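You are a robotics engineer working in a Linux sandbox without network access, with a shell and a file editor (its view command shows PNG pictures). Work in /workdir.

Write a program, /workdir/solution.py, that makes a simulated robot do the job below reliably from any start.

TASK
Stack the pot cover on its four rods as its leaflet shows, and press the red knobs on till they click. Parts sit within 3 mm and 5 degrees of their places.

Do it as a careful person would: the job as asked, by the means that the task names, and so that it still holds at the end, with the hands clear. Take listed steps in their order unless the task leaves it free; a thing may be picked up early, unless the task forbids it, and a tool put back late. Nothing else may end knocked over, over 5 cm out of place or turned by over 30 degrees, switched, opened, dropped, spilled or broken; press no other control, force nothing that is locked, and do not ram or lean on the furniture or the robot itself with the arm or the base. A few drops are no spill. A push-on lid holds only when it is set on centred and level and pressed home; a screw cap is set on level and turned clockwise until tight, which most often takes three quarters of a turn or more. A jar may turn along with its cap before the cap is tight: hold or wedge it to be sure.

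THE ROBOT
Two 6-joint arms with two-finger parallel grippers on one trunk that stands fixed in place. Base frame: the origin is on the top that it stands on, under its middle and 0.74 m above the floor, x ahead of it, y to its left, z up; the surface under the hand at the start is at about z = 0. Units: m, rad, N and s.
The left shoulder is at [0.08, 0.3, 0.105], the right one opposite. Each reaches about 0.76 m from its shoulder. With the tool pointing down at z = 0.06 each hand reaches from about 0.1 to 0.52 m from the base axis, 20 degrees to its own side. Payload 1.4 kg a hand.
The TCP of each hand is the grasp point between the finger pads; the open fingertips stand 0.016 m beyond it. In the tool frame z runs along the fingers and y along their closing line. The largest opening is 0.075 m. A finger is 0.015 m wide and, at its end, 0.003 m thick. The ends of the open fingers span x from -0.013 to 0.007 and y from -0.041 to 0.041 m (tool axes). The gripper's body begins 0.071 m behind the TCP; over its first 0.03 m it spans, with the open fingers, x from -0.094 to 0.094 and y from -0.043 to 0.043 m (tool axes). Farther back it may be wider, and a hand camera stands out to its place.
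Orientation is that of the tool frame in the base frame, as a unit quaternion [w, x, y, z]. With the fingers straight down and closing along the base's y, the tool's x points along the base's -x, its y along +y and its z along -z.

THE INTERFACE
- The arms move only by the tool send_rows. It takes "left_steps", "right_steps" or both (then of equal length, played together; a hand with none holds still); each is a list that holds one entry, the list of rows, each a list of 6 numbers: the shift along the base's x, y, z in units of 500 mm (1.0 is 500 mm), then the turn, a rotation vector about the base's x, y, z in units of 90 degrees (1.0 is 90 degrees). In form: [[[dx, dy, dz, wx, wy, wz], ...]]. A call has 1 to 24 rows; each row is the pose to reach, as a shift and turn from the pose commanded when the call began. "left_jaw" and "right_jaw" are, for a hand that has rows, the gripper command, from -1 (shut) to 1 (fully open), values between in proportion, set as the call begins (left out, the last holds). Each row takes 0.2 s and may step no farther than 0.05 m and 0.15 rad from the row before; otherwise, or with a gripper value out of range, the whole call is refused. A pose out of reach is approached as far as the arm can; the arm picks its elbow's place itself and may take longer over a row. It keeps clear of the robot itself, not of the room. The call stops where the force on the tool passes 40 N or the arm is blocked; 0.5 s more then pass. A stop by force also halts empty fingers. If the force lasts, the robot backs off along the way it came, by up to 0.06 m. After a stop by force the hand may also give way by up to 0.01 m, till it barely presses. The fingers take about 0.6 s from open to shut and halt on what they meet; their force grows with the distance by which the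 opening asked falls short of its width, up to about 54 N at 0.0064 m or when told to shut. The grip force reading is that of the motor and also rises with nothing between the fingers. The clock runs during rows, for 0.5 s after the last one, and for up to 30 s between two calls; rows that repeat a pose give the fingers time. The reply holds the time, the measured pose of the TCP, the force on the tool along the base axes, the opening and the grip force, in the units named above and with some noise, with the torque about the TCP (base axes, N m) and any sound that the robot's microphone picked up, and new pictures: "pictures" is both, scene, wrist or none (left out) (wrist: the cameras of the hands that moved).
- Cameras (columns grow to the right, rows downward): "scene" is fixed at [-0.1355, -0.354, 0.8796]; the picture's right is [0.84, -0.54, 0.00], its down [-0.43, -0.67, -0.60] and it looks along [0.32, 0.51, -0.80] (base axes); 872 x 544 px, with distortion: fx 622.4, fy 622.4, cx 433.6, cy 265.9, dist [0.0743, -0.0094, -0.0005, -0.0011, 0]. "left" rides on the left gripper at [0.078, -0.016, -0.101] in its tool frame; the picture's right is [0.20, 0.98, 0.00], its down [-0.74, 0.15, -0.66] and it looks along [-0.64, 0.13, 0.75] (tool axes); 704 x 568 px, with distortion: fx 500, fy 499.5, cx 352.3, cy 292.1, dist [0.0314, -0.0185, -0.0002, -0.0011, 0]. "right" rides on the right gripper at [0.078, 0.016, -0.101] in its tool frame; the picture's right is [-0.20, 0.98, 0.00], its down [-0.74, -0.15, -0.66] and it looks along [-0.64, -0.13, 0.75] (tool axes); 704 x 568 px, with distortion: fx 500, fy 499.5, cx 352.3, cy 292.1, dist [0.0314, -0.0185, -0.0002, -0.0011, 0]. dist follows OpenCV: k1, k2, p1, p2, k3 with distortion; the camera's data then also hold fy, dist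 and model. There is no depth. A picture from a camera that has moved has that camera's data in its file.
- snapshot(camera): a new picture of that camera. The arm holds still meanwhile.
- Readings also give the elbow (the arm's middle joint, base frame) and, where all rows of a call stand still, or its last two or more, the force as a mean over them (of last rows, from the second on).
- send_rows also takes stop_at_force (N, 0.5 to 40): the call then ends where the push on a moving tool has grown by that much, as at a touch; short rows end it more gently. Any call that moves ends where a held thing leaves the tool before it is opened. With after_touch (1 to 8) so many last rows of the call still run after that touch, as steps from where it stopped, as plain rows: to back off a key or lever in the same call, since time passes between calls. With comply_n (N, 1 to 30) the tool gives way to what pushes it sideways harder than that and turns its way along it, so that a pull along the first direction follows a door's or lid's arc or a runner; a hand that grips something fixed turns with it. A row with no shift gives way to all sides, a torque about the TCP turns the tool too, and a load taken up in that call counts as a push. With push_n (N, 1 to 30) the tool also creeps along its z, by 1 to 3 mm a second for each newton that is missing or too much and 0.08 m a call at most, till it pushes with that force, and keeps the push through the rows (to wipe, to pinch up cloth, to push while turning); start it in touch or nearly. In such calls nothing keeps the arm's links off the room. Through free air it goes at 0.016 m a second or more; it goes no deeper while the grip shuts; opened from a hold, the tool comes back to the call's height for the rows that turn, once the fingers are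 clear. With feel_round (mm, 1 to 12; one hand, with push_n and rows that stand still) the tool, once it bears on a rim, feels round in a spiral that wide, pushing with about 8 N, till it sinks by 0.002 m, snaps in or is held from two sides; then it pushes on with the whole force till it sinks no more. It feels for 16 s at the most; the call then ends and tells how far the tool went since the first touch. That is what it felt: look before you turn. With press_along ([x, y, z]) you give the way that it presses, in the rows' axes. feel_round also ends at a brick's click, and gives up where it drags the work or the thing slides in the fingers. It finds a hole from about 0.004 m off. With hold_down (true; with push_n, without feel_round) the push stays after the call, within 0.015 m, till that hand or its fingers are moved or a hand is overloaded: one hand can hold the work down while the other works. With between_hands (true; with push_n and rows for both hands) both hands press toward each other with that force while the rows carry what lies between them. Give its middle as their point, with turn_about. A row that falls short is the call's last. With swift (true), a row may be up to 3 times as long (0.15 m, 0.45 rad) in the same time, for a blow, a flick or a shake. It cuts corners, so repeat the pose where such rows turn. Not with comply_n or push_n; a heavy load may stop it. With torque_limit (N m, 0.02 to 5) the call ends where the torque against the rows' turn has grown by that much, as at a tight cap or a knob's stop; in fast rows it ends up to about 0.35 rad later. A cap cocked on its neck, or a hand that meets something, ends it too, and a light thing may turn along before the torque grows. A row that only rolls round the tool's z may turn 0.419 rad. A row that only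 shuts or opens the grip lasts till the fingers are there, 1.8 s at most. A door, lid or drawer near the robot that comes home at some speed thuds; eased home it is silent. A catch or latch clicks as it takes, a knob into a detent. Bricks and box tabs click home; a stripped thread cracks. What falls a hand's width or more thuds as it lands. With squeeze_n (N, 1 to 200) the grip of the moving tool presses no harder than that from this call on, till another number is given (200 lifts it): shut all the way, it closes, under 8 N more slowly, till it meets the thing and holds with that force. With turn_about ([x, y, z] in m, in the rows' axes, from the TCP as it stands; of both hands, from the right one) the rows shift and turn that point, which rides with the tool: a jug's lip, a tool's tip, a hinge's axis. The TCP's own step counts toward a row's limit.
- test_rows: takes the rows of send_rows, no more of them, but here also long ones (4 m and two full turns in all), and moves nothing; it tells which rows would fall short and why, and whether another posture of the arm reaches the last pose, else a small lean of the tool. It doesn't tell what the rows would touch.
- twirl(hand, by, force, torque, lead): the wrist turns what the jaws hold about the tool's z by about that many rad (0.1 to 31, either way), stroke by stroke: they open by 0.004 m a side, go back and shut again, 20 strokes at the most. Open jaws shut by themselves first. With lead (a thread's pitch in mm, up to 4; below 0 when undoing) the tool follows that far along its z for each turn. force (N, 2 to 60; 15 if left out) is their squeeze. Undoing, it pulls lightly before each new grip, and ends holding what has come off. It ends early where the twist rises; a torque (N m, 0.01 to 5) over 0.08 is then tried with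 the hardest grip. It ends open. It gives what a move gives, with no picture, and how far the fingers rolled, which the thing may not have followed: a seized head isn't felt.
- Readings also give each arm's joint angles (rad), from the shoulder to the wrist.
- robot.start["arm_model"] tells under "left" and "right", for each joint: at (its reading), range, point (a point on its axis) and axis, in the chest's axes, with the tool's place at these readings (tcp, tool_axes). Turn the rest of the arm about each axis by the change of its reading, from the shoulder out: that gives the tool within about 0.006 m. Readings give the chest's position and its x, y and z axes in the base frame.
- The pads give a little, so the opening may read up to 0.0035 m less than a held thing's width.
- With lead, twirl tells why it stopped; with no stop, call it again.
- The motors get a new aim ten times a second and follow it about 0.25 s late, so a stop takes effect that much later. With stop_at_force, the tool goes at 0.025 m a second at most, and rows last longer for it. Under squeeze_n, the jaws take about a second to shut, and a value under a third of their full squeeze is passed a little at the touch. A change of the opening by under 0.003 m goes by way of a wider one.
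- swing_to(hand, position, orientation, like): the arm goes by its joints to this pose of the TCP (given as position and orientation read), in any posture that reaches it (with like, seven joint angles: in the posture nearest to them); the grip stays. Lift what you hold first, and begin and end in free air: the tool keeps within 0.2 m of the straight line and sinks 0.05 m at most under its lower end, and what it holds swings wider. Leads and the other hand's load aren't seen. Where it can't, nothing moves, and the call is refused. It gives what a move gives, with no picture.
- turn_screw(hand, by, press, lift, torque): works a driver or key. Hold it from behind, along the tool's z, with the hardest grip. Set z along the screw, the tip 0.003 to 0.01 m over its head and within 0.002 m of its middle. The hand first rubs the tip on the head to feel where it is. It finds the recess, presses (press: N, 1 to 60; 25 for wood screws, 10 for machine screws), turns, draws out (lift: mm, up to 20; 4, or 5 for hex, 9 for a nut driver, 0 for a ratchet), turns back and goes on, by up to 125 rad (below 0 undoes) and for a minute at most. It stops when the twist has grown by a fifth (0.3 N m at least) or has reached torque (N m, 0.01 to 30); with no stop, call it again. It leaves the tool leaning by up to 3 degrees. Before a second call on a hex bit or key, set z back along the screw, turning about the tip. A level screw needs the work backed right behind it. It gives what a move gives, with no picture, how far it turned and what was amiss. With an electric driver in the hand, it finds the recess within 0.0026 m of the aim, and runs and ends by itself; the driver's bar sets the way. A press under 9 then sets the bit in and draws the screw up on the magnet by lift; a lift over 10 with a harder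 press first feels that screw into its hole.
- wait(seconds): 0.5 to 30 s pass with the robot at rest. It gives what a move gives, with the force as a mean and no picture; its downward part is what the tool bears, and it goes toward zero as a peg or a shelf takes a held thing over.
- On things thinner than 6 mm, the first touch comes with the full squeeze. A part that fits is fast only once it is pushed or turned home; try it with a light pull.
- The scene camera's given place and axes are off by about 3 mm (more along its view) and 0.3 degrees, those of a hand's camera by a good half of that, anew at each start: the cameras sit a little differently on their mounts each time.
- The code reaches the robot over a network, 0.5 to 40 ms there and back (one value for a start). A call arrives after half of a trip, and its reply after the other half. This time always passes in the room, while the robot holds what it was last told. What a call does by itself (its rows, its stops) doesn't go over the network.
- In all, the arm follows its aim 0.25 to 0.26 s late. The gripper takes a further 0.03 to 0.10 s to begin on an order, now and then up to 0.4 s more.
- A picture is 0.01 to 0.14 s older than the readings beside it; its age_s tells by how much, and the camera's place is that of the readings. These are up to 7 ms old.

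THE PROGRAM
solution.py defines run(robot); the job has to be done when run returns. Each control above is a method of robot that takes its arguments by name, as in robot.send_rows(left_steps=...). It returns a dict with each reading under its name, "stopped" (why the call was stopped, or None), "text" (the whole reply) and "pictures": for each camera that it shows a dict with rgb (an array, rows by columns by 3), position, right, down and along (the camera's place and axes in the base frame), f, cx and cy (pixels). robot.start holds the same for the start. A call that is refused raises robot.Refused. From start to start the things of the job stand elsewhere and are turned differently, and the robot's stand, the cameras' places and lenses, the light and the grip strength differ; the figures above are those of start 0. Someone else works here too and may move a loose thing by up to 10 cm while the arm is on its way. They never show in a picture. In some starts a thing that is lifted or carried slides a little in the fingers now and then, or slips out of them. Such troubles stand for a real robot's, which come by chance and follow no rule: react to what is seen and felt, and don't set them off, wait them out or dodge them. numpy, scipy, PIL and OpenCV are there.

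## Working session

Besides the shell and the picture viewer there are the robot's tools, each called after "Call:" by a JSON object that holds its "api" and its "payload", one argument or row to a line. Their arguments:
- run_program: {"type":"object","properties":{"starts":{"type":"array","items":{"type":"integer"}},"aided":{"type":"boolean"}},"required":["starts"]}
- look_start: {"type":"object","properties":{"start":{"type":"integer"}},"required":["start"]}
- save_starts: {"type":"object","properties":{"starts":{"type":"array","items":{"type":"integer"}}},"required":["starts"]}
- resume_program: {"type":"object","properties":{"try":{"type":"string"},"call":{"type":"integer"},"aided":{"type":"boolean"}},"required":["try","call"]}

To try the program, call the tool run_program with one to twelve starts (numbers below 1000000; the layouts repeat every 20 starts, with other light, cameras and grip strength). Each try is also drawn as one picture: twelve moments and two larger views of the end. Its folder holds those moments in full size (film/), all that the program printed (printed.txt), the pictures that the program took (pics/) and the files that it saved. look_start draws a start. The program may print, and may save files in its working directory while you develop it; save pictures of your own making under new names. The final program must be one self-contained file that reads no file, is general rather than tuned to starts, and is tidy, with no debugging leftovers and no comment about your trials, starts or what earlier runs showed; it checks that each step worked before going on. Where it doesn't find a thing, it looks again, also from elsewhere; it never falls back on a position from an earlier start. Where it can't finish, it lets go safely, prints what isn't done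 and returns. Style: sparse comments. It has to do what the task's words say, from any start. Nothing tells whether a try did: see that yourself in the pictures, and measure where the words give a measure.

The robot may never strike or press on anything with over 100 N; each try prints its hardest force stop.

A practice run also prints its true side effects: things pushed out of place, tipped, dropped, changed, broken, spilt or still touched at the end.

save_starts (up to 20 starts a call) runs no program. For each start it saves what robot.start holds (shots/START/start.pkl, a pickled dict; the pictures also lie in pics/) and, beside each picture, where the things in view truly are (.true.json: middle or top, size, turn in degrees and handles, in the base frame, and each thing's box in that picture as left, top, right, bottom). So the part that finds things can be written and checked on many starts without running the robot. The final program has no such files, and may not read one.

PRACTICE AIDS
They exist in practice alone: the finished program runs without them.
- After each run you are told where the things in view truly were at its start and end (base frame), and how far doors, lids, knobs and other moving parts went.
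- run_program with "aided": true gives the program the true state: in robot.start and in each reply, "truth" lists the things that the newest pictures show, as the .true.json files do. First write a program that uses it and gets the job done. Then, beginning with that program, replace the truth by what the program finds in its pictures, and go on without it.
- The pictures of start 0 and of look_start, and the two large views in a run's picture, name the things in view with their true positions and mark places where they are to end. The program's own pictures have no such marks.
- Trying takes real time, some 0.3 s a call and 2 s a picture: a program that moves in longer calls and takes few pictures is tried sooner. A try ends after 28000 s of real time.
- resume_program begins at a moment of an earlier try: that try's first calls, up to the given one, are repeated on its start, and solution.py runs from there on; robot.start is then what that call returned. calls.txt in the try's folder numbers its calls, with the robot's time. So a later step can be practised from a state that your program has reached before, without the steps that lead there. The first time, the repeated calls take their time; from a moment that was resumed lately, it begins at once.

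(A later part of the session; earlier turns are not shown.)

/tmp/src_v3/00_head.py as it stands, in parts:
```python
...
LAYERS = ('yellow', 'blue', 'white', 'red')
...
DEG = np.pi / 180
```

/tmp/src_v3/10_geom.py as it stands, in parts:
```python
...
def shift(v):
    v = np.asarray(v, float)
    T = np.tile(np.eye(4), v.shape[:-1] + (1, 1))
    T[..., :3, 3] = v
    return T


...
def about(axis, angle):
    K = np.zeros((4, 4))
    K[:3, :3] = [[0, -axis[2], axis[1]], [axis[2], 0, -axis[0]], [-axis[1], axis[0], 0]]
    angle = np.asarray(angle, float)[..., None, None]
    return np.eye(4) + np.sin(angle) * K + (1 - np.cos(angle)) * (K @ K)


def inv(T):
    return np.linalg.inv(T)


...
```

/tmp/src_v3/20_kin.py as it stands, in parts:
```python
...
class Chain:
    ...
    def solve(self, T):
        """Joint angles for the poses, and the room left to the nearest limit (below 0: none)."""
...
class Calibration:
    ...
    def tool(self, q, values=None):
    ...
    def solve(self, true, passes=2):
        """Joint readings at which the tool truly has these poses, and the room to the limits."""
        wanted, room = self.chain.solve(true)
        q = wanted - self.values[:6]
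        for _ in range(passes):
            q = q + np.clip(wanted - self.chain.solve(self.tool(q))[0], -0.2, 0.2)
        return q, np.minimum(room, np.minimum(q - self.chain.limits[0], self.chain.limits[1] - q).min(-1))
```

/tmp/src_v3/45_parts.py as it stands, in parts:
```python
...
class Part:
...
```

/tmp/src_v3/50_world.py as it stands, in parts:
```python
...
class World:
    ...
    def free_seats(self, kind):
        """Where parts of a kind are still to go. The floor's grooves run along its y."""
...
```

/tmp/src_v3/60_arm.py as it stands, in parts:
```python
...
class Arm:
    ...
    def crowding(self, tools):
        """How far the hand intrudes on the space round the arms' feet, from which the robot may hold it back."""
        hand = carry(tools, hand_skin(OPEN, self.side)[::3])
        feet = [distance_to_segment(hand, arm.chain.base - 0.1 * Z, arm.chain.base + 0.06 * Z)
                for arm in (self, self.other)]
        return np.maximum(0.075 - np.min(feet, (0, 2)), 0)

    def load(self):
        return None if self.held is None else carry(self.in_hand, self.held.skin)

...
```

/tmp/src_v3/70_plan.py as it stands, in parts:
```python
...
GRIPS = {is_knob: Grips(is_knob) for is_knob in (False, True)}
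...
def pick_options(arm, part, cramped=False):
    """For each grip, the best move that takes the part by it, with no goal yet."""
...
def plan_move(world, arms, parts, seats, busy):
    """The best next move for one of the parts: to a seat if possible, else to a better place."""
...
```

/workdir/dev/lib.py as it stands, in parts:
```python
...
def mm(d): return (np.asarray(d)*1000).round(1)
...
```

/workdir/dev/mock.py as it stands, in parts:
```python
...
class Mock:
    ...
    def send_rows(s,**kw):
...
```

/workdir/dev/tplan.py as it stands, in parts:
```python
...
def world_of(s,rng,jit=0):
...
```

View /workdir/runs/021_start224/film.png

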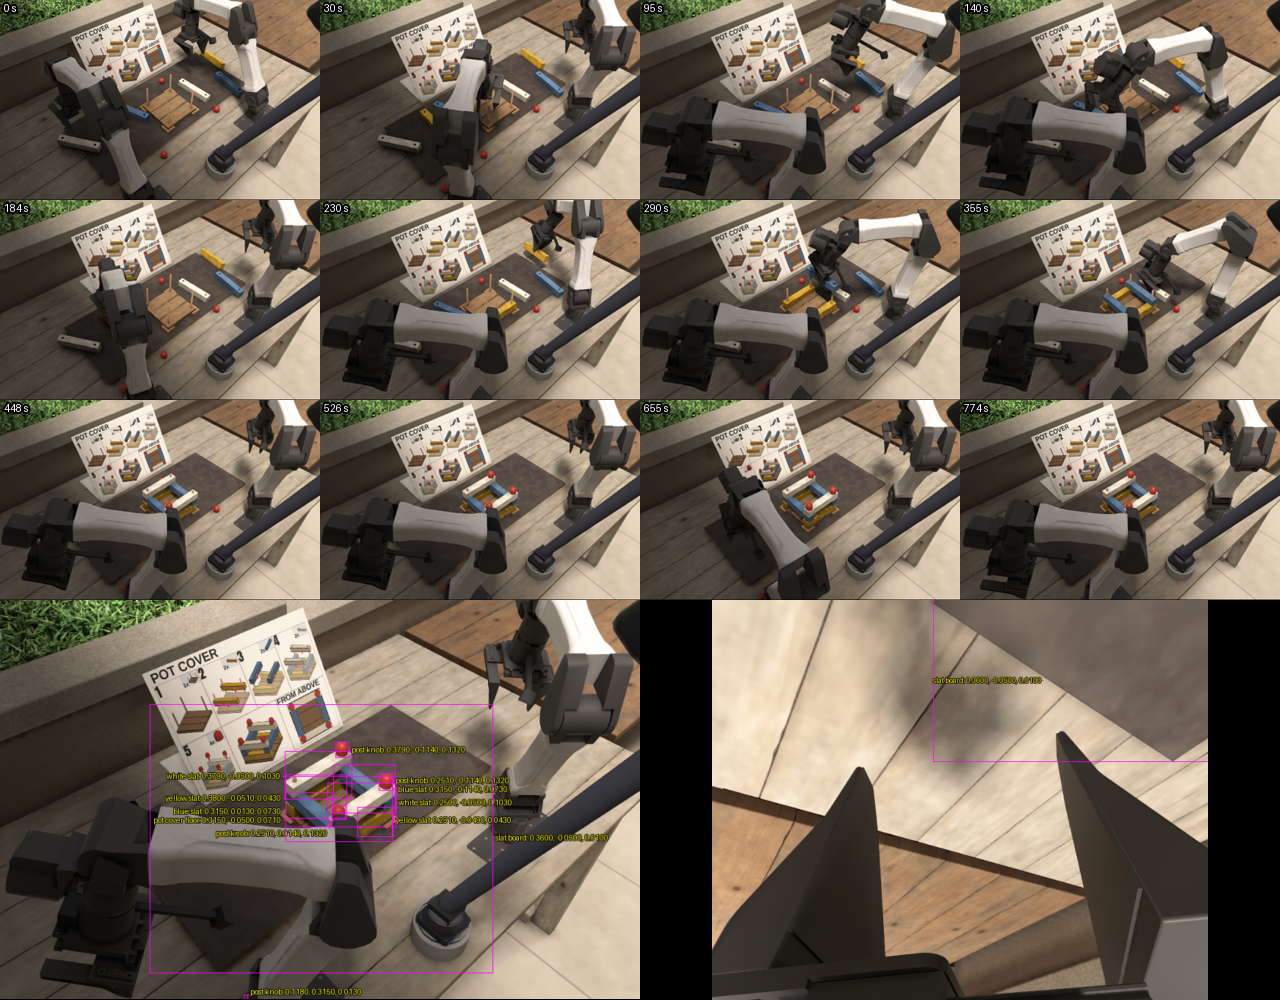

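```bash
cd /workdir && ls runs/021_start224/pics/*.png | sed 's/.*\///' | awk -F_ '$1>=214' | tr '\n' ' '; cat dev/mont.py; cd dev; python3 mont.py 021_start224 240-325 6 0.45
```

```text
214_left.png 218_right.png 220_right.png 226_right.png 228_right.png 230_right.png 237_right.png 239_right.png 241_right.png 247_right.png 249_right.png 251_right.png 260_right.png 262_right.png 265_right.png 275_left.png 279_right.png 285_left.png 289_right.png 295_left.png 299_right.png 303_left.png 308_right.png 312_left.png 314_left.png 321_left.png 325_left.png 332_left.png 334_left.png 336_left.png 339_left.png 341_left.png 343_left.png 345_left.png 347_left.png 349_left.png 352_left.png 354_left.png 356_left.png 358_left.png 360_left.png 362_left.png 365_left.png import sys,glob,cv2,numpy as np
run=sys.argv[1]; lo,hi=map(int,sys.argv[2].split('-')); cols=int(sys.argv[3]); sc=float(sys.argv[4])
ims=[]
for f in sorted(glob.glob(f'/workdir/runs/{run}/pics/*.png')):
    n=f.split('/')[-1]
    if lo<=int(n[:3])<=hi:
        im=cv2.imread(f); im=cv2.resize(im,(int(704*sc),int(568*sc)),interpolation=cv2.INTER_AREA)
        cv2.putText(im,n[:-4],(3,14),0,0.5,(0,255,0),1); ims.append(im)
while len(ims)%cols: ims.append(ims[0]*0)
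cv2.imwrite('/tmp/m.png',np.vstack([np.hstack(ims[i:i+cols]) for i in range(0,len(ims),cols)]))
```

View /tmp/m.png

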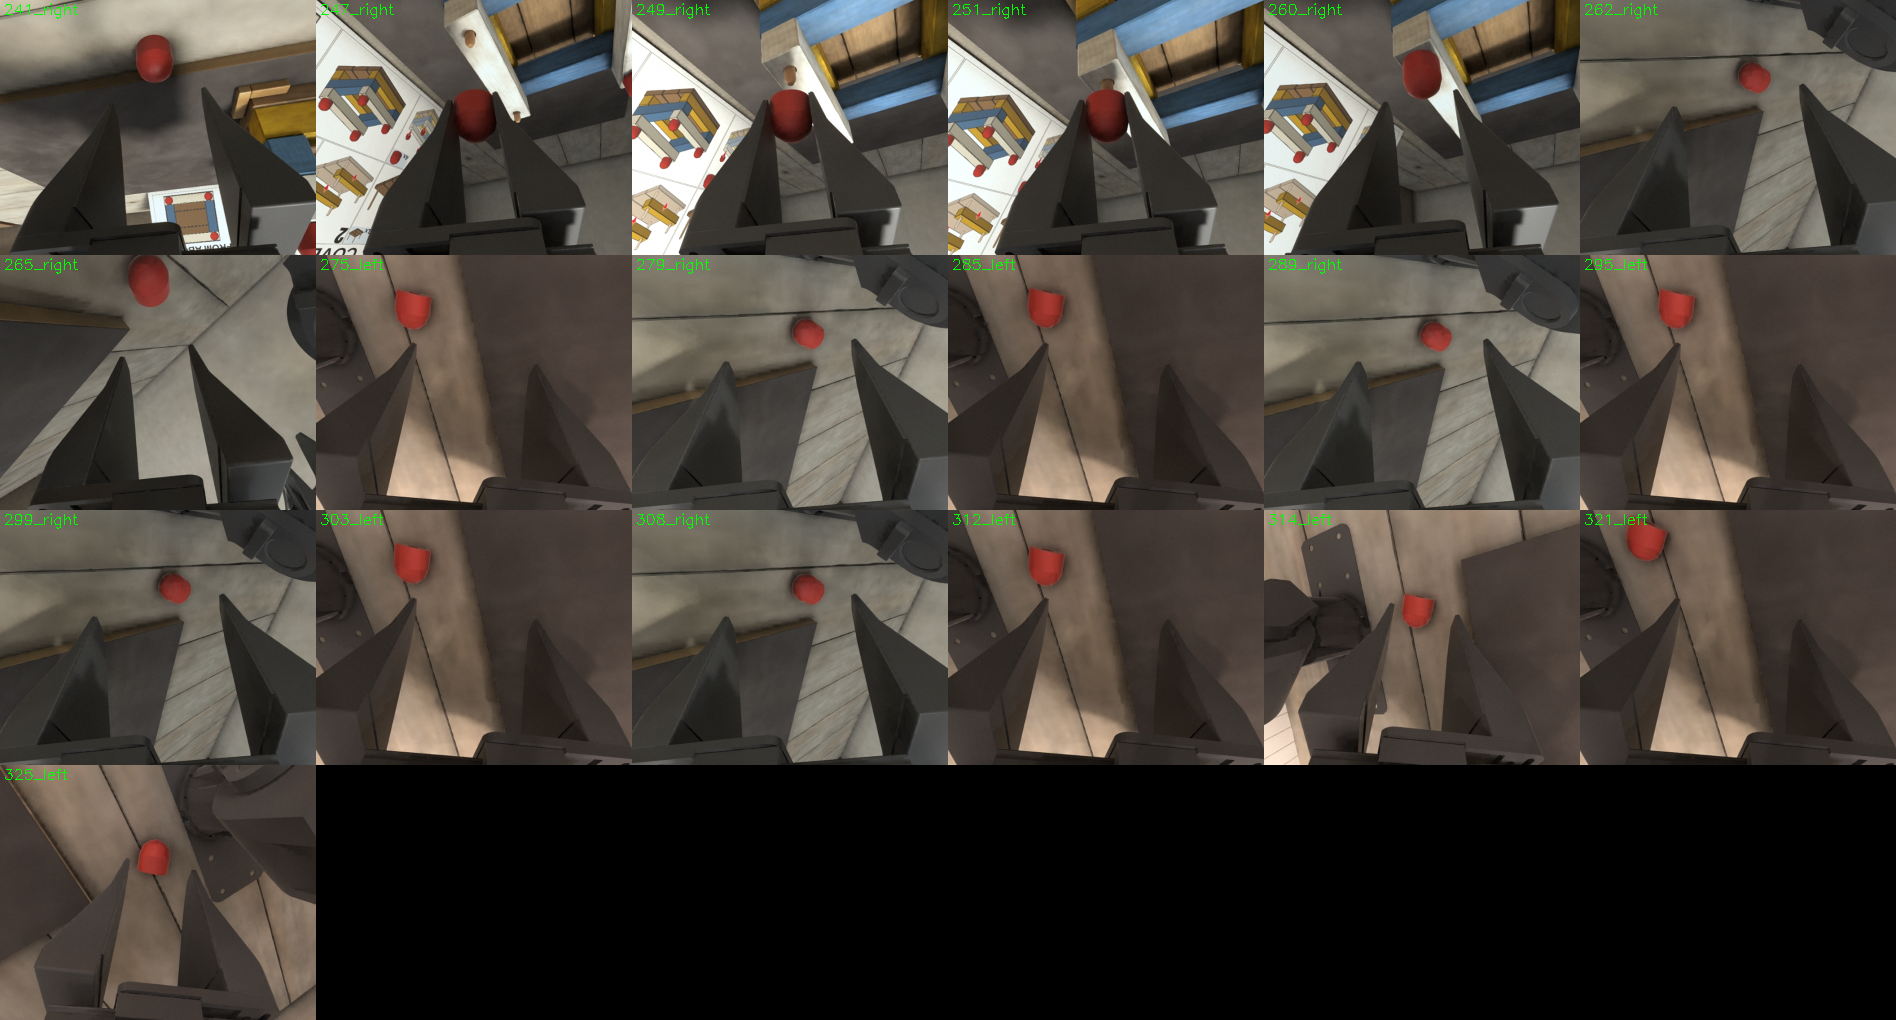

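```bash
cd /workdir; ls -d runs/*start4 runs/*start24 runs/*start44 runs/*start64 runs/*start84 runs/*start204 2>/dev/null; for r in runs/*start4 runs/*start24 runs/*start44 runs/*start64 runs/*start84 runs/017_start204; do [ -f $r/trace.txt ] || continue; echo == $r; grep -v "settle\|look \|found" $r/trace.txt | grep -A9 "plan ('\(left\|right\)', 'red \[1[0-9][0-9]\.[0-9 ] *\(2[6-9][0-9]\|3[0-4][0-9]\)" | cut -c1-230 | head -50; done; sed -n '228,300p' runs/021_start224/calls.txt | tr '\n' ';' | sed 's/ s send_rows//g'
```

```text
runs/012_start24
runs/014_start44
runs/016_start204
runs/017_start204
runs/018_start64
runs/020_start84
== runs/012_start24
[221 t=394] plan ('right', 'red [156.9 299.9  12.9] yaw 61 tilt 96 m 0.82 s 0.47', 'relay', 'lean', -50, array([ 1.1,  0. , 18.4]), 7.8, array([ 340. , -210. ,   27.6]))
[223 t=399] plan ('right', 'red [159.4 305.4  12.9] yaw 66 tilt 95 m 0.78 s 1.76', 'relay', 'lean', -50, array([ 1.1,  0. , 18.4]), 7.9, array([ 340. , -210. ,   27.6]))
[225 t=402]   pre-grasp 0.6217 0.8214 [-3.1  0.1 -1.7 -1.3  0.5  1.6]
[228 t=404]    NOTE: right hand out of reach, approached as far as the arm can: row 1 (row 1: the arm would meet the other arm; short by 0.009 m and 0.0 rad)
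[228 t=404]   ease [-15.8   6.6 -29.   -1.    0.6  -4. ] [0.4 0.6 0.8]
[228 t=404] TROUBLE the fingers met something on their way to the knob
[229 t=406]   short [19.5 -7.3 28.9  4.7 -5.8  4.5]
[230 t=407] plan ('left', 'red [159.4 305.4  12.9] yaw 66 tilt 95 m 0.78 s 1.76', 'relay', 'lean', 70, array([-5.8,  0. , 19.6]), 8.9, array([340. , 120. ,  29.1]))
[234 t=420] plan ('left', 'red [154.5 300.6  12.8] yaw 64 tilt 97 m 0.53 s 2.02', 'relay', 'lean', 70, array([-5.8,  0. , 19.6]), 8.5, array([340. , 120. ,  29.1]))
[236 t=423]   pre-grasp 0.5064 1.0 [ 0.   0.4  0.2 -1.9  1.2 -1.5]
[239 t=426]   ease [-0.7  1.  -3.3  4.3  6.7  3.7] [ 7.9 -2.6  7.3]
[239 t=426]   at grasp [-0.7  1.  -3.3  4.3  6.7  3.7]
[240 t=427]   gripped 0.0 [ 1.   0.2 -2.8  0.3  0.8 -2.5] [ 2.04 -0.15  3.98]
[241 t=428] TROUBLE the grip missed the knob
[242 t=430] plan ('left', 'red [154.5 300.6  12.8] yaw 64 tilt 97 m 0.53 s 2.02', 'relay', 'lean', 70, array([-5.8,  0. , 19.6]), 11.5, array([340. , 120. ,  29.1]))
[244 t=432] plan ('left', 'red [132.  318.1  12.9] yaw 43 tilt 92 m 0.72 s 2.22', 'relay', 'lean', -120, array([ 1.5,  0. , 23. ]), 7.7, array([250. , 150. ,  25.5]))
[247 t=442]   pre-grasp 0.7664 1.0 [ 0.2 -2.   0.  -7.8  5.6 -1.4]
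[249 t=445]   ease [ 1.7  0.4 -0.1  5.6 -1.6 -6.3] [ 0.6 -0.5  1.6]
[249 t=445]   at grasp [ 1.7  0.4 -0.1  5.6 -1.6 -6.3]
[250 t=446]   gripped 0.0232 [ 2.2 -0.2 -0.6  5.7 -2.7 -1.4] [-0.42 -0.55  0.48]
[253 t=450]   in hand 0.8524 0.5893 [ 1.1 -0.3 -0.5  0.  55.4 -0.1]
[255 t=453]   ease [-0.3  1.1 -0.   1.4 -2.2  3.3] [1.5 1.3 2.1]
[257 t=456] plan ('right', 'red [250.  150.   25.5] yaw 12 tilt 90 m 0.72 s 0.40', 'relay', 'lean', -40, array([0.6, 0. , 6.4]), 2.4, array([280. , 120. ,  25.5]))
[260 t=465] plan ('right', 'red [253.7 149.9  25.1] yaw 64 tilt 92 m 0.82 s 2.54', 'relay', 'lean', -50, array([1.1, 0. , 6.9]), 1.9, array([280. , 120. ,  27.6]))
[262 t=469]   pre-grasp 0.7375 1.0 [-0.1  0.2 -0.2 -3.7  2.2 -3.9]
== runs/014_start44
[209 t=376] plan ('left', 'red [153.3 303.7  13.7] yaw 0 tilt 0 m 0.59 s 0.46', 'seat', 'lean', -20, array([-0.6,  0. ,  5.7]), 5.6, array([376.6,  16. , 131.3]))
[212 t=383] plan ('right', 'red [152.1 299.   12.7] yaw 63 tilt 102 m 0.79 s 2.20', 'relay', 'lean', -60, array([ 1.5,  0. , 19. ]), 11.9, array([ 340. , -210. ,   29.1]))
[215 t=392] plan ('right', 'red [156.  304.9  13.2] yaw 66 tilt 95 m 0.73 s 1.81', 'relay', 'lean', -50, array([ 1.1,  0. , 18.4]), 10.2, array([ 340. , -210. ,   27.6]))
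[217 t=396]   pre-grasp 0.0484 1.0 [-0.3  0.4  0.3 -0.5  0.3 -1. ]
[217 t=396] TROUBLE the knob is no longer where it was seen
[217 t=396] plan ('left', 'red [156.  304.9  13.2] yaw 66 tilt 95 m 0.73 s 1.81', 'relay', 'lean', 70, array([-5.8,  0. , 19.6]), 11.5, array([340. , 120. ,  29.1]))
[221 t=409] plan ('left', 'red [151.4 300.3  13.2] yaw 63 tilt 96 m 0.61 s 2.24', 'relay', 'lean', 70, array([-5.8,  0. , 19.6]), 11.6, array([340. , 120. ,  29.1]))
[223 t=413]   pre-grasp 0.5752 1.0 [ 0.1  0.1 -0.4  0.7 -0.4  2.9]
[225 t=415]   ease [-0.7  0.7 -2.  -5.5 -4.1  7.5] [ 4.  -0.6  5.6]
[225 t=415]   at grasp [-0.7  0.7 -2.  -5.5 -4.1  7.5]
[226 t=416]   gripped 0.0 [ 0.4  0.3 -0.8 -8.6 -8.7  4.1] [ 1.47 -0.93  2.66]
[227 t=417] TROUBLE the grip missed the knob
[228 t=419] plan ('left', 'red [151.4 300.3  13.2] yaw 63 tilt 96 m 0.61 s 2.24', 'relay', 'lean', 70, array([-5.8,  0. , 19.6]), 14.6, array([340. , 120. ,  29.1]))
[230 t=422] plan ('left', 'red [138.6 312.5  13.1] yaw 55 tilt 94 m 0.65 s 2.26', 'relay', 'lean', -120, array([ 1.5,  0. , 14.5]), 7.6, array([160. , 180. ,  13.5]))
[233 t=432]   pre-grasp 0.6795 1.0 [ 0.6 -1.4  0.7 -4.1  2.6  2.1]
[235 t=435]   ease [-0.   0.7  0.5  4.6  1.  -0.2] [-0.1 -0.5 -0.1]
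[235 t=435]   at grasp [-0.   0.7  0.5  4.6  1.  -0.2]
[236 t=436]   gripped 0.0243 [ 0.2  0.3  0.6 -0.7  6.2 -0.8] [ 0.34 -0.28  0.44]
[239 t=440]   in hand 0.8229 0.5536 [-0.5  0.2  0.2 -0.  74.1  0. ]
[241 t=444]   ease [ 0.4  0.6 -1.1  3.1 -2.5 -0.8] [2.4 0.5 6. ]
[243 t=446] plan ('left', 'red [160.  180.   13.5] yaw -18 tilt 90 m 0.65 s 0.40', 'relay', 'lean', -60, array([1.5, 0. , 7.5]), 2.9, array([250. , 120. ,  29.1]))
[245 t=450] plan ('left', 'red [166.1 180.9  12.8] yaw 31 tilt 96 m 0.79 s 2.09', 'relay', 'lean', -60, array([1.5, 0. , 7.5]), 2.9, array([250. , 120. ,  29.1]))
[247 t=454]   pre-grasp 0.6659 1.0 [-0.9 -0.8 -2.2 -0.4  0.7 -0.1]
== runs/018_start64
[321 t=629] plan ('right', 'red [152.4 301.5  13.2] yaw 61 tilt 97 m 0.73 s 0.48', 'relay', 'lean', -50, array([ 1.1,  0. , 18.4]), 10.9, array([ 340. , -210. ,   27.6]))
[322 t=632]   short [ 0.9  2.1  5.2 -2.2 -1.4  3.8]
[323 t=633]    NOTE: right hand out of reach, approached as far as the arm can: row 1 (row 1: the arm would meet the other arm; short by 0.006 m and 0.0 rad)
[324 t=634] plan ('right', 'red [152.5 300.8  13. ] yaw 65 tilt 95 m 0.74 s 1.87', 'relay', 'lean', -50, array([ 1.1,  0. , 18.4]), 10.8, array([ 340. , -210. ,   27.6]))
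[326 t=637]   pre-grasp 0.638 0.8571 [-1.5  0.7 -1.1 -3.4  1.2  1.9]
[327 t=638]    NOTE: right hand out of reach, approached as far as the arm can: row 1 (row 1: the arm would meet the other arm; short by 0.003 m and 0.0 rad)
[330 t=640]    NOTE: right hand out of reach, approached as far as the arm can: row 1 (row 1: the arm would meet the other arm; short by 0.008 m and 0.0 rad)
[330 t=640]   ease [-14.7   7.7 -29.5  -0.3   4.8  -2.9] [ 0.1 -0.8  1. ]
[330 t=640] TROUBLE the fingers met something on their way to the knob
[331 t=642]   short [ 19.7 -11.3  33.3  -2.6 -12.5   3.6]
[332 t=643] plan ('left', 'red [152.5 300.8  13. ] yaw 65 tilt 95 m 0.74 s 1.87', 'relay', 'lean', 70, array([-5.8,  0. , 19.6]), 12.0, array([340. , 120. ,  29.1]))
[336 t=656] plan ('left', 'red [150.5 301.3  13. ] yaw 66 tilt 95 m 0.54 s 2.08', 'relay', 'lean', 70, array([-5.8,  0. , 19.6]), 11.8, array([340. , 120. ,  29.1]))
[338 t=659]   pre-grasp 0.5718 1.0 [-0.1  0.2 -0.1 -1.9  0.7  2.2]
[340 t=662]   ease [ 0.5 -0.1  0.1  0.1 -3.3  4.6] [ 1.2 -0.8  2.8]
[340 t=662]   at grasp [ 0.5 -0.1  0.1  0.1 -3.3  4.6]
[341 t=662]   gripped 0.0229 [  2.8  -1.1  -1.2  -8.6 -14.3  -1.7] [-0.56  0.18  2.86]
[345 t=671]   in hand 0.6311 0.5893 [ -3.    0.2   5.   -0.1 -34.9   0.3]
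[347 t=676]   ease [-0.7  1.2 -1.1  4.1 -4.5  2. ] [-2.5  0.4  3.7]
[349 t=678] plan ('left', 'red [340.  120.   25.5] yaw 0 tilt 0 m 0.54 s 0.40', 'seat', 'lean', 20, array([-3.4,  0. ,  8.7]), 1.1, array([375.2,  15.8, 131.3]))
[351 t=682] plan ('left', 'red [335.  118.6  25.3] yaw 0 tilt 0 m 0.78 s 2.15', 'seat', 'lean', 20, array([-3.4,  0. ,  8.7]), 0.8, array([375.2,  15.8, 131.3]))
[353 t=684]   pre-grasp 0.7682 1.0 [ 0.3  0.4  0.9  0.4 -1.9 -0.5]
== runs/020_start84
[305 t=626] plan ('right', 'red [160.  301.8  13.2] yaw 64 tilt 95 m 0.74 s 0.73', 'relay', 'lean', -50, array([ 1.1,  0. , 18.4]), 9.8, array([ 340. , -210. ,   27.6]))
[307 t=631] plan ('right', 'red [161.5 304.9  13. ] yaw 67 tilt 94 m 0.78 s 1.86', 'relay', 'lean', -50, array([ 1.1,  0. , 18.4]), 9.6, array([ 340. , -210. ,   27.6]))
[309 t=634]   pre-grasp 0.3978 1.0 [-2.5 -1.  -2.1 -0.9  0.4  1.1]
[309 t=634] TROUBLE the knob is no longer where it was seen
[309 t=634] plan ('left', 'red [161.5 304.9  13. ] yaw 67 tilt 94 m 0.78 s 1.86', 'relay', 'lean', 70, array([-5.8,  0. , 19.6]), 10.6, array([340. , 120. ,  29.1]))
[313 t=647] plan ('right', 'red [157.5 301.4  13.2] yaw 67 tilt 94 m 0.61 s 1.73', 'relay', 'lean', -50, array([ 1.1,  0. , 18.4]), 13.8, array([ 340. , -210. ,   27.6]))
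[315 t=659]    stopped: stopped in row 24 (left hand): the arm was blocked (arm near the other arm); the commanded pose is now the measured one
[315 t=659]   short [ 27.6  -7.7  12.4   8.6 -33.5 -46.6]
[315 t=659]   short [ 27.6  -7.7  12.4   8.6 -33.5 -46.6]
[316 t=660] TROUBLE the right arm stopped in row 24 (left hand): the arm was blocked (arm near the other arm); the commanded pose is now the measured one
[316 t=660] plan ('right', 'red [157.5 301.4  13.2] yaw 67 tilt 94 m 0.61 s 0.50', 'relay', 'lean', -50, array([ 1.1,  0. , 18.4]), 13.8, array([ 340. , -210. ,   27.6]))
[317 t=662]    NOTE: right hand out of reach, approached as far as the arm can: row 3 (row 3: the arm would meet the other arm; short by 0.004 m and 0.0 rad)
[317 t=662]   short [  3.3  -2.1   3.3   4.1 -10.4  -2.2]
[318 t=663]    NOTE: right hand out of reach, approached as far as the arm can: row 1 (row 1: the arm would meet the other arm; short by 0.004 m and 0.017 rad)
[319 t=663] plan ('left', 'red [160.4 305.5  13.1] yaw 67 tilt 94 m 0.76 s 1.86', 'relay', 'lean', 70, array([-5.8,  0. , 19.6]), 10.8, array([340. , 120. ,  29.1]))
[322 t=675] plan ('left', 'red [157.6 301.4  12.8] yaw 69 tilt 93 m 0.64 s 1.67', 'relay', 'lean', 70, array([-5.8,  0. , 19.6]), 10.5, array([340. , 120. ,  29.1]))
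[324 t=678]   pre-grasp 0.5835 1.0 [ 0.  -0.3  0.4 -0.8  0.4  0.3]
[326 t=681]   ease [-0.4  0.3 -0.3 -2.8  2.3 -2.3] [1.  0.1 0.9]
[326 t=681]   at grasp [-0.4  0.3 -0.3 -2.8  2.3 -2.3]
[327 t=682]   gripped 0.0236 [ 0.5 -0.5  0.1 -3.5  1.6 -2.3] [ 1.09 -0.54  0.06]
[331 t=690]   in hand 0.56 0.6471 [-3.2  0.3  2.8 -0.  29.4  0.1]
[333 t=695]   ease [-1.4 -0.3 -0.3 -3.8  2.9 -2.4] [-2.5  1.3  5.3]
[335 t=698] plan ('left', 'red [340.  120.   25.5] yaw 0 tilt 0 m 0.64 s 0.40', 'seat', 'lean', 30, array([-4.,  0.,  9.]), 1.0, array([381.8,  17. , 131.3]))
[337 t=701] plan ('left', 'red [334.  121.3  25.6] yaw 0 tilt 0 m 0.79 s 2.23', 'seat', 'lean', 30, array([-4.,  0.,  9.]), 0.8, array([381.8,  17. , 131.3]))
[339 t=704]   pre-grasp 0.786 1.0 [ 0.2  0.1  0.4 -0.1 -2.  -0.1]
== runs/017_start204
[209 t=372] plan ('right', 'red [158.1 300.4  12.8] yaw 63 tilt 96 m 0.70 s 0.49', 'relay', 'lean', -50, array([ 1.1,  0. , 18.4]), 10.0, array([ 340. , -210. ,   27.6]))
[211 t=376] plan ('right', 'red [160.3 301.7  12.9] yaw 65 tilt 95 m 0.79 s 1.75', 'relay', 'lean', -50, array([ 1.1,  0. , 18.4]), 9.6, array([ 340. , -210. ,   27.6]))
[213 t=380]   pre-grasp 0.0805 1.0 [-0.9  0.1  0.1  0.3 -0.2  0.6]
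[213 t=380] TROUBLE the knob is no longer where it was seen
[213 t=380] plan ('left', 'red [160.3 301.7  12.9] yaw 65 tilt 95 m 0.79 s 1.75', 'relay', 'lean', 70, array([-5.8,  0. , 19.6]), 10.8, array([340. , 120. ,  29.1]))
[218 t=394] plan ('left', 'red [153.1 300.2  12.8] yaw 66 tilt 93 m 0.56 s 2.17', 'relay', 'lean', 70, array([-5.8,  0. , 19.6]), 11.4, array([340. , 120. ,  29.1]))
[220 t=396]   pre-grasp 0.5423 1.0 [ 2.1 -0.4 -1.2 -2.4  1.1  1.7]
[222 t=399]   ease [-0.1 -0.5 -0.5 -5.1 -6.  -3.7] [0.8 0.8 1.6]
[222 t=399]   at grasp [-0.1 -0.5 -0.5 -5.1 -6.  -3.7]
[223 t=400]   gripped 0.0237 [ 0.2 -0.9 -0.6  0.4 -4.5 -0.3] [ 0.95 -0.66 -0.12]
[226 t=408]   in hand 0.7982 0.5714 [  0.2   0.1  -1.1   0.  -47.2  -0.1]
[228 t=411]   ease [-0.3 -0.6 -0.9  2.   0.   0.6] [-1.4  0.7  4.5]
[230 t=413] plan ('left', 'red [340.  120.   25.5] yaw 0 tilt 0 m 0.56 s 0.40', 'seat', 'lean', 30, array([-4.,  0.,  9.]), 1.1, array([379.6,  13.7, 131.3]))
[232 t=417] plan ('left', 'red [330.8 119.5  25.7] yaw 0 tilt 0 m 0.71 s 2.25', 'seat', 'lean', 30, array([-4.,  0.,  6.]), 0.8, array([379.6,  13.7, 131.3]))
[234 t=420]   pre-grasp 0.7058 1.0 [ 0.1  0.3  0.4 -0.4 -1.8  0. ]
228 503.1;229 504.2;230 505.0;231 508.6;232 509.3;233 511.5;234 514.2;235 514.9;236 515.7;237 516.4;238 517.7;239 518.6;240 522.6;241 525.9;242 529.1;243 532.0;244 532.8;245 536.8;246 539.7;247 545.0;248 545.7;249 551.8;250 552.5;251 555.7;252 558.6;253 559.4;254 563.4;255 566.4;256 571.6;257 572.3;258 578.5;259 579.2;260 582.4;261 585.3;262 586.0;263 590.1;264 593.0;265 598.3;266 599.0;267 605.1;268 608.3;269 611.2;270 611.9;271 616.0;272 618.9;273 624.1;274 624.8;275 631.0;276 634.1;277 637.1;278 637.9;279 640.1;280 640.8;281 641.6;282 643.4;283 644.3;284 645.2;285 646.7;286 648.8;287 649.5;288 655.1;289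 659.0;290 659.7;291 660.5;292 662.3;293 663.7;294 664.6;295 666.1;296 669.7;297 670.4;298 677.9;299 678.6;300 684.6;
```

```bash
cd /workdir/dev; python3 mont.py 021_start224 312-341 4 0.65
```

```text
(no output)
```

View /tmp/m.png

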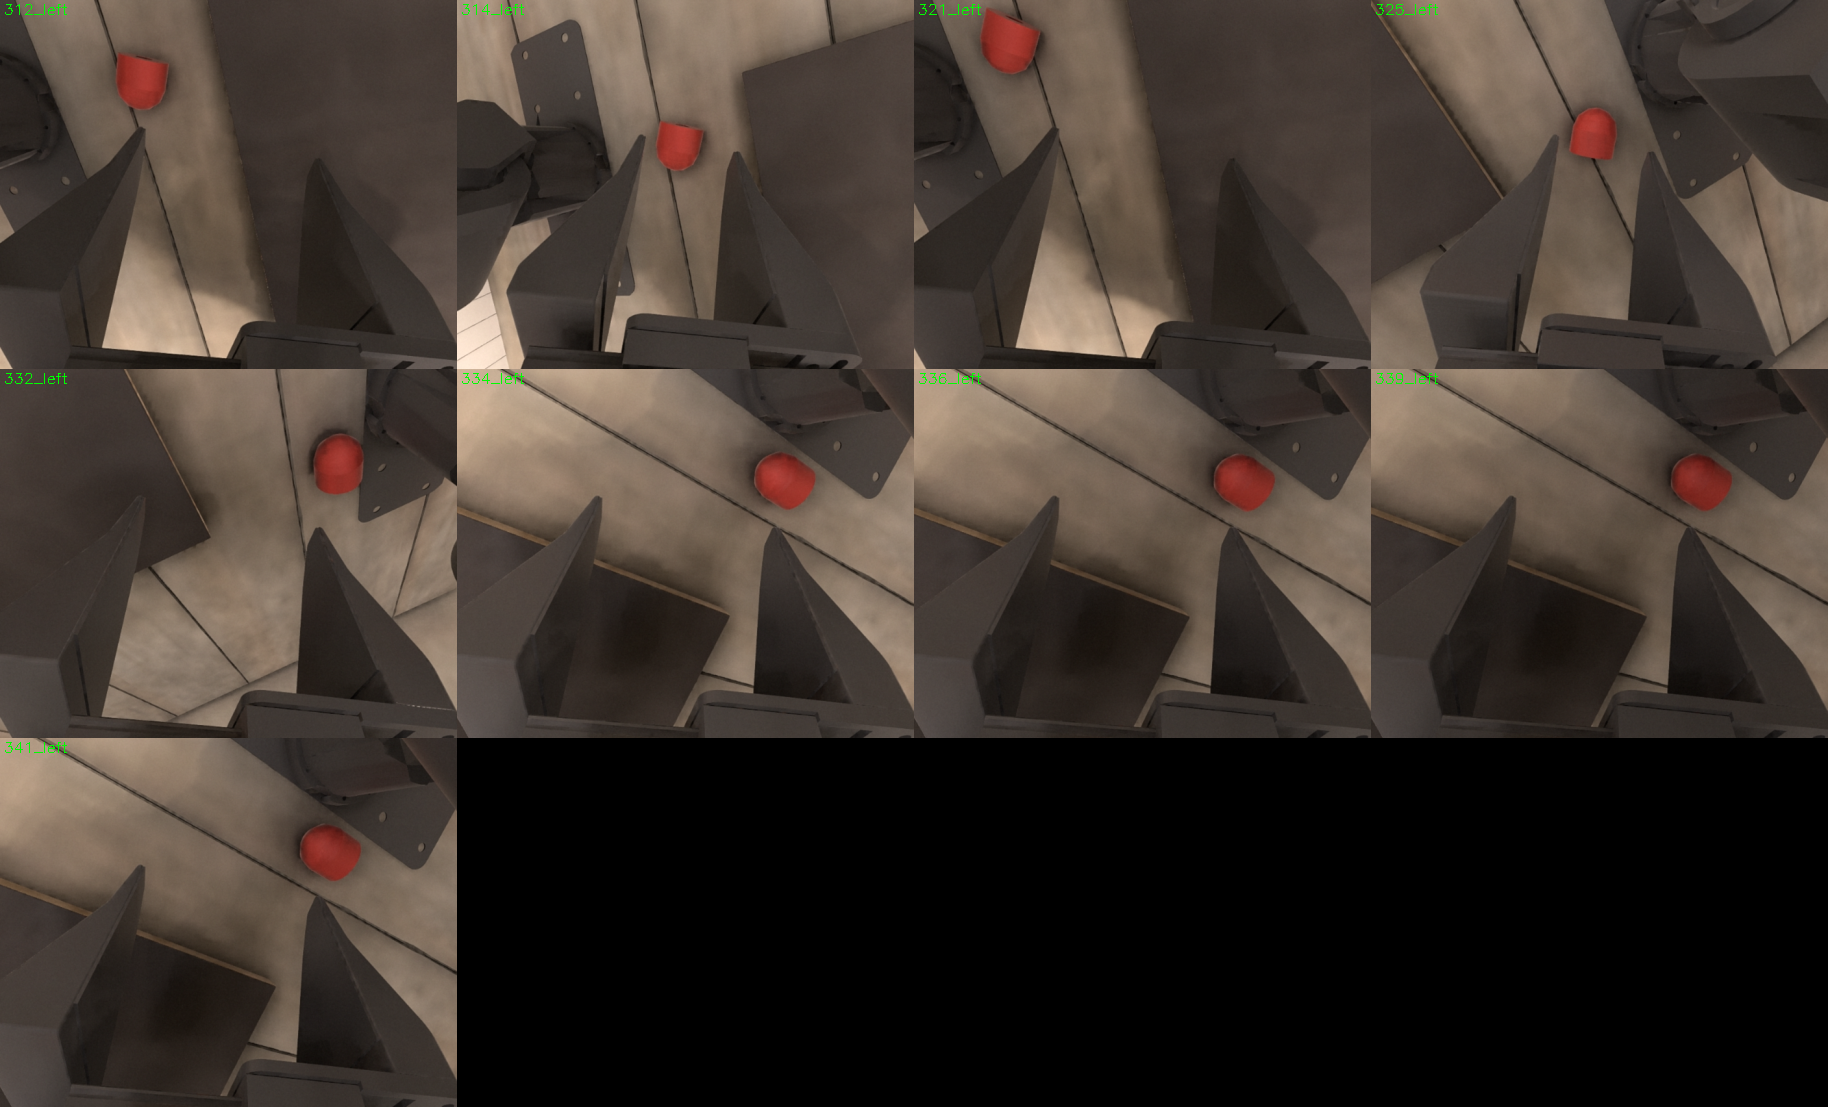

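```bash
cd /workdir && cat > dev/tfoot.py <<'E'
from tplan import *
rng=np.random.default_rng(0)
W,A=world_of(4,rng)
W.stacked=[s for k in LAYERS[:3] for s in W.free_seats(k)];W.loose=[]
a=A[0];G=GRIPS[True]
print('limits',a.chain.limits,'base',a.chain.base,a.chain.lengths,a.chain.offset,a.chain.tip,a.chain.bend)
rise=inv(G.poses)[:,2,3]
for pos,yaw in (((.155,.301),65),((.135,.315),50),((.118,.315),60)):
    p=Part('red',shift([*pos,.013])@about(Z,yaw*DEG)@about(Y,96*DEG));W.loose=[p]
    for arm in A:
      for cr in (False,True):
        o=pick_options(arm,p,cr)
        ok=[(round(float(m.cost),1),round(G.lean[g]/DEG),g%3,m.opening,round(float(np.arcsin(m.tool[2,1])/DEG)),round(float(arm.crowding(m.tool[None])[0]*1000)),round(float(arm.calibration.solve(m.tool)[1]),2)) for g,m in enumerate(o) if np.isfinite(m.cost)]
        print(pos,arm.name,cr,len(ok),sorted(ok)[:14])
    m=plan_move(W,A,[p],W.free_seats('red'),None)
    print('  ->',m and (m.arm.name,round(float(m.cost),1),mm(m.in_hand[:3,3]),m.arm.calibration.solve(m.tool)))
E
python3 dev/tfoot.py
```

```text
limits [[-3.0194 -1.5359  0.0349 -1.5359 -1.5359 -2.0595]
 [ 2.5831  2.0595  3.0543  1.5359  1.5359  2.0595]] base [0.06   0.3    0.1049] [0.264  0.2523 0.074 ] 0.020000232310327333 [0.0441 0.     0.1663] -0.24005908313918312
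(0.155, 0.301) left False 16 [(3.4, 60, 2, 0.039, 0, 16, 0.33), (3.4, 70, 2, 0.054, 15, 13, 0.31), (3.7, 80, 2, 0.039, 15, 14, 0.31), (3.8, 90, 2, 0.054, 30, 10, 0.25), (3.9, 100, 2, 0.054, 30, 11, 0.26), (4.0, 60, 1, 0.039, 0, 19, 0.3), (4.1, 70, 1, 0.039, 15, 17, 0.33), (4.2, 60, 0, 0.039, 0, 20, 0.29), (4.2, 110, 2, 0.039, 30, 12, 0.25), (4.3, 80, 1, 0.039, 15, 17, 0.28), (4.4, -100, 2, 0.039, -30, 13, 0.22), (4.7, 70, 0, 0.039, 15, 19, 0.32), (4.8, 120, 2, 0.039, 30, 14, 0.22), (4.9, -110, 2, 0.039, -30, 17, 0.25)]
(0.155, 0.301) left True 16 [(0.8, -30, 2, 0.039, 7, 0, 0.31), (0.9, -10, 2, 0.039, 14, 0, 0.3), (1.0, -20, 2, 0.039, 14, 0, 0.35), (1.1, -30, 1, 0.039, 7, 0, 0.35), (1.2, -20, 1, 0.039, 14, 0, 0.34), (1.2, -10, 1, 0.039, 14, 0, 0.27), (1.3, -40, 2, 0.039, 0, 2, 0.29), (1.4, 0, 2, 0.039, 21, 0, 0.26), (1.7, -20, 0, 0.039, 0, 8, 0.25), (2.0, -30, 0, 0.039, 0, 9, 0.33), (2.1, 0, 1, 0.033, 21, 0, 0.23), (2.6, -10, 0, 0.039, 7, 8, 0.21), (3.6, 10, 2, 0.039, -28, 12, 0.28), (4.4, 20, 2, 0.039, 28, 15, 0.23)]
(0.155, 0.301) right False 0 []
(0.155, 0.301) right True 2 [(5.5, 40, 2, 0.039, 28, 18, 0.24), (6.0, 30, 2, 0.039, 28, 21, 0.15)]
  -> ('left', 7.4, array([-5.5,  0. ,  7.5]), (array([ 0.676 ,  0.1223,  2.4502,  1.1469, -0.2622,  0.3783]), np.float64(0.28981289588330394)))
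(0.135, 0.315) left False 3 [(5.3, 60, 2, 0.039, 15, 19, 0.27), (5.6, 70, 2, 0.039, 30, 17, 0.24), (6.2, 80, 2, 0.039, 30, 19, 0.27)]
(0.135, 0.315) left True 5 [(2.5, -20, 2, 0.039, 28, 3, 0.31), (2.6, -30, 2, 0.033, -28, 0, 0.26), (3.1, -10, 2, 0.039, 21, 7, 0.26), (3.8, -40, 2, 0.039, 7, 12, 0.28), (8.3, 10, 2, 0.033, -28, 34, 0.22)]
(0.135, 0.315) right False 0 []
(0.135, 0.315) right True 0 []
  -> ('left', 11.3, array([-5.5,  0. , 19. ]), (array([ 0.4705,  0.2145,  2.3347,  1.2688, -0.0215,  0.4504]), np.float64(0.26712326790701524)))
(0.118, 0.315) left False 0 []
(0.118, 0.315) left True 0 []
(0.118, 0.315) right False 0 []
(0.118, 0.315) right True 0 []
  -> None
```

```bash
cd /workdir; grep -v "s send_rows$" runs/021_start212/calls.txt | head; cat runs/021_start212/printed.txt; ls runs/021_start212/pics/*.png | sed 's/.*\///' | awk -F_ '$1>=170' | tr '\n' ' '; cd dev; python3 mont.py 021_start212 178-330 8 0.33
```

```text
1 0.1 s snapshot
4 4.4 s snapshot
Trouble: the knob does not seem to be home.
The pot cover is stacked.
173_right.png 175_right.png 177_right.png 184_right.png 186_right.png 188_right.png 195_right.png 197_right.png 199_right.png 205_right.png 208_right.png 210_right.png 217_right.png 219_right.png 222_right.png 229_right.png 232_right.png 235_right.png 241_right.png 243_right.png 245_right.png 252_right.png 255_right.png 257_right.png 263_right.png 269_right.png 272_right.png 278_right.png 280_right.png 282_right.png 285_right.png 287_right.png 293_right.png 300_right.png 308_right.png 310_right.png 314_right.png 318_right.png 
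```

View /tmp/m.png

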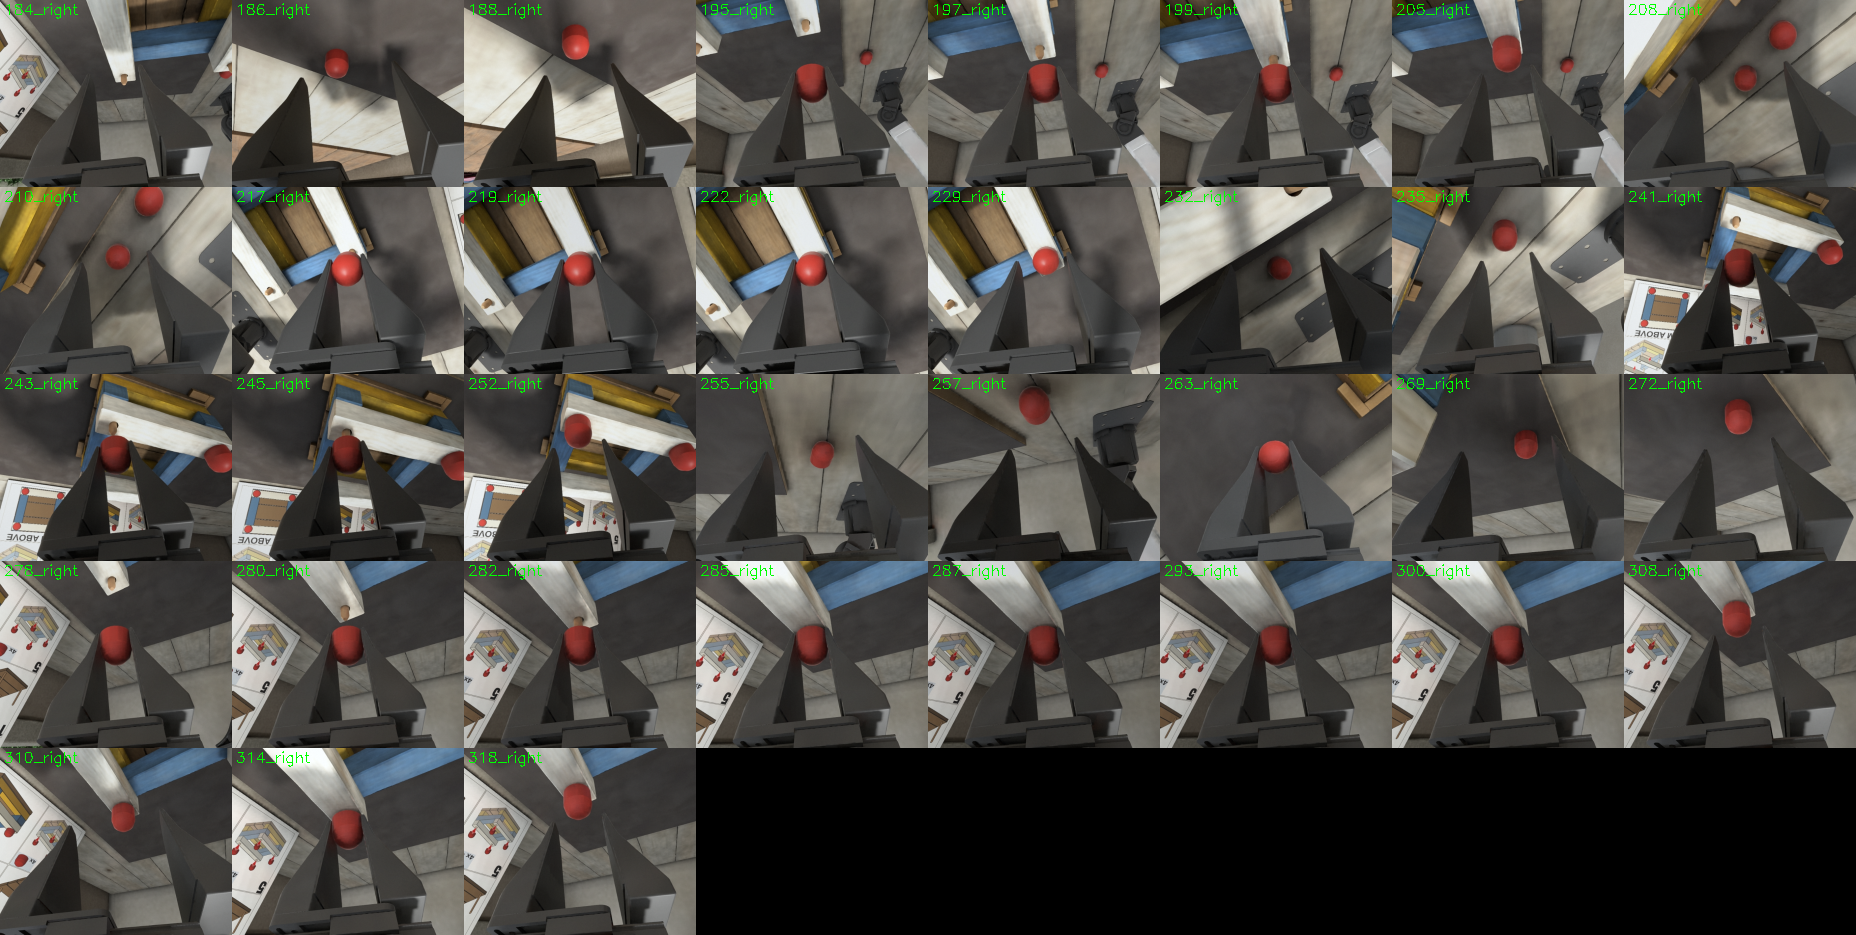

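```bash
cd /workdir; sed -n '238,287p' runs/021_start212/calls.txt | tr '\n' ';' | sed 's/ s send_rows//g'; echo; for n in 282 285 287 293 300 308 314 318; do python3 -c "
import json;d=json.load(open('runs/021_start212/pics/${n}_right.json'));print($n,{k:d[k] for k in d if k in('position','along','time_s','age_s')})"; done
grep -h -B1 -A1 "sound: heard.*\(click\|snap\)" runs/01[5-9]*/trace.txt runs/020*/trace.txt | grep ease | sed 's/.*\] \[//' | tr -d ']' | awk '{print $3}' | sort -n | awk '{a[NR]=$1}END{print NR,a[1],a[int(NR/10)],a[int(NR/2)],a[int(NR*.9)],a[NR]}'
```

```text
238 515.8;239 516.5;240 518.9;241 519.6;242 520.5;243 522.3;244 523.2;245 524.8;246 526.6;247 527.4;248 529.2;249 529.9;250 531.7;251 532.5;252 533.8;253 534.6;254 535.4;255 537.2;256 537.9;257 539.6;258 540.4;259 541.1;260 541.9;261 543.4;262 544.1;263 546.8;264 547.5;265 548.2;266 549.0;267 551.1;268 551.9;269 552.7;270 553.4;271 554.3;272 555.0;273 556.4;274 557.6;275 558.3;276 559.0;277 560.1;278 560.9;279 562.1;280 563.9;281 564.8;282 565.5;283 567.4;284 568.3;285 569.5;286 570.2;287 574.7;
282 {'position': [0.339, -0.1892, 0.2188], 'along': [0.3281, 0.8281, -0.4546], 'age_s': 0.04}
285 {'position': [0.3379, -0.1896, 0.198], 'along': [0.3352, 0.8375, -0.4315], 'age_s': 0.042}
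287 {'position': [0.3372, -0.1891, 0.1938], 'along': [0.3311, 0.8383, -0.4331], 'age_s': 0.034}
293 {'position': [0.3361, -0.1891, 0.1943], 'along': [0.3456, 0.8472, -0.4036], 'age_s': 0.021}
300 {'position': [0.336, -0.1882, 0.1961], 'along': [0.3454, 0.8438, -0.4108], 'age_s': 0.031}
308 {'position': [0.3386, -0.1894, 0.2308], 'along': [0.3266, 0.8327, -0.447], 'age_s': 0.021}
314 {'position': [0.3397, -0.1865, 0.2053], 'along': [0.325, 0.8293, -0.4546], 'age_s': 0.028}
318 {'position': [0.3394, -0.1872, 0.2331], 'along': [0.3307, 0.8313, -0.4468], 'age_s': 0.032}
129 -0.8 1. 4.1 9.2 18.8
```

```bash
cd /workdir; cat > solution.py <<'E'
def run(robot):
    def show(r): print(r['time_s'],r['right_position'],r['right_orientation'],r['right_force'],r['right_torque'],r['right_gripper_width'],r.get('heard'),r['stopped'])
    show(robot.start)
    for k in range(9):
        r=robot.send_rows(right_steps=[[[0,0,-0.004/.5,0,0,0]]],stop_at_force=32);show(r)
        if r.get('heard') or r['right_force'][2]>28: break
E
```

```text
(no output)
```

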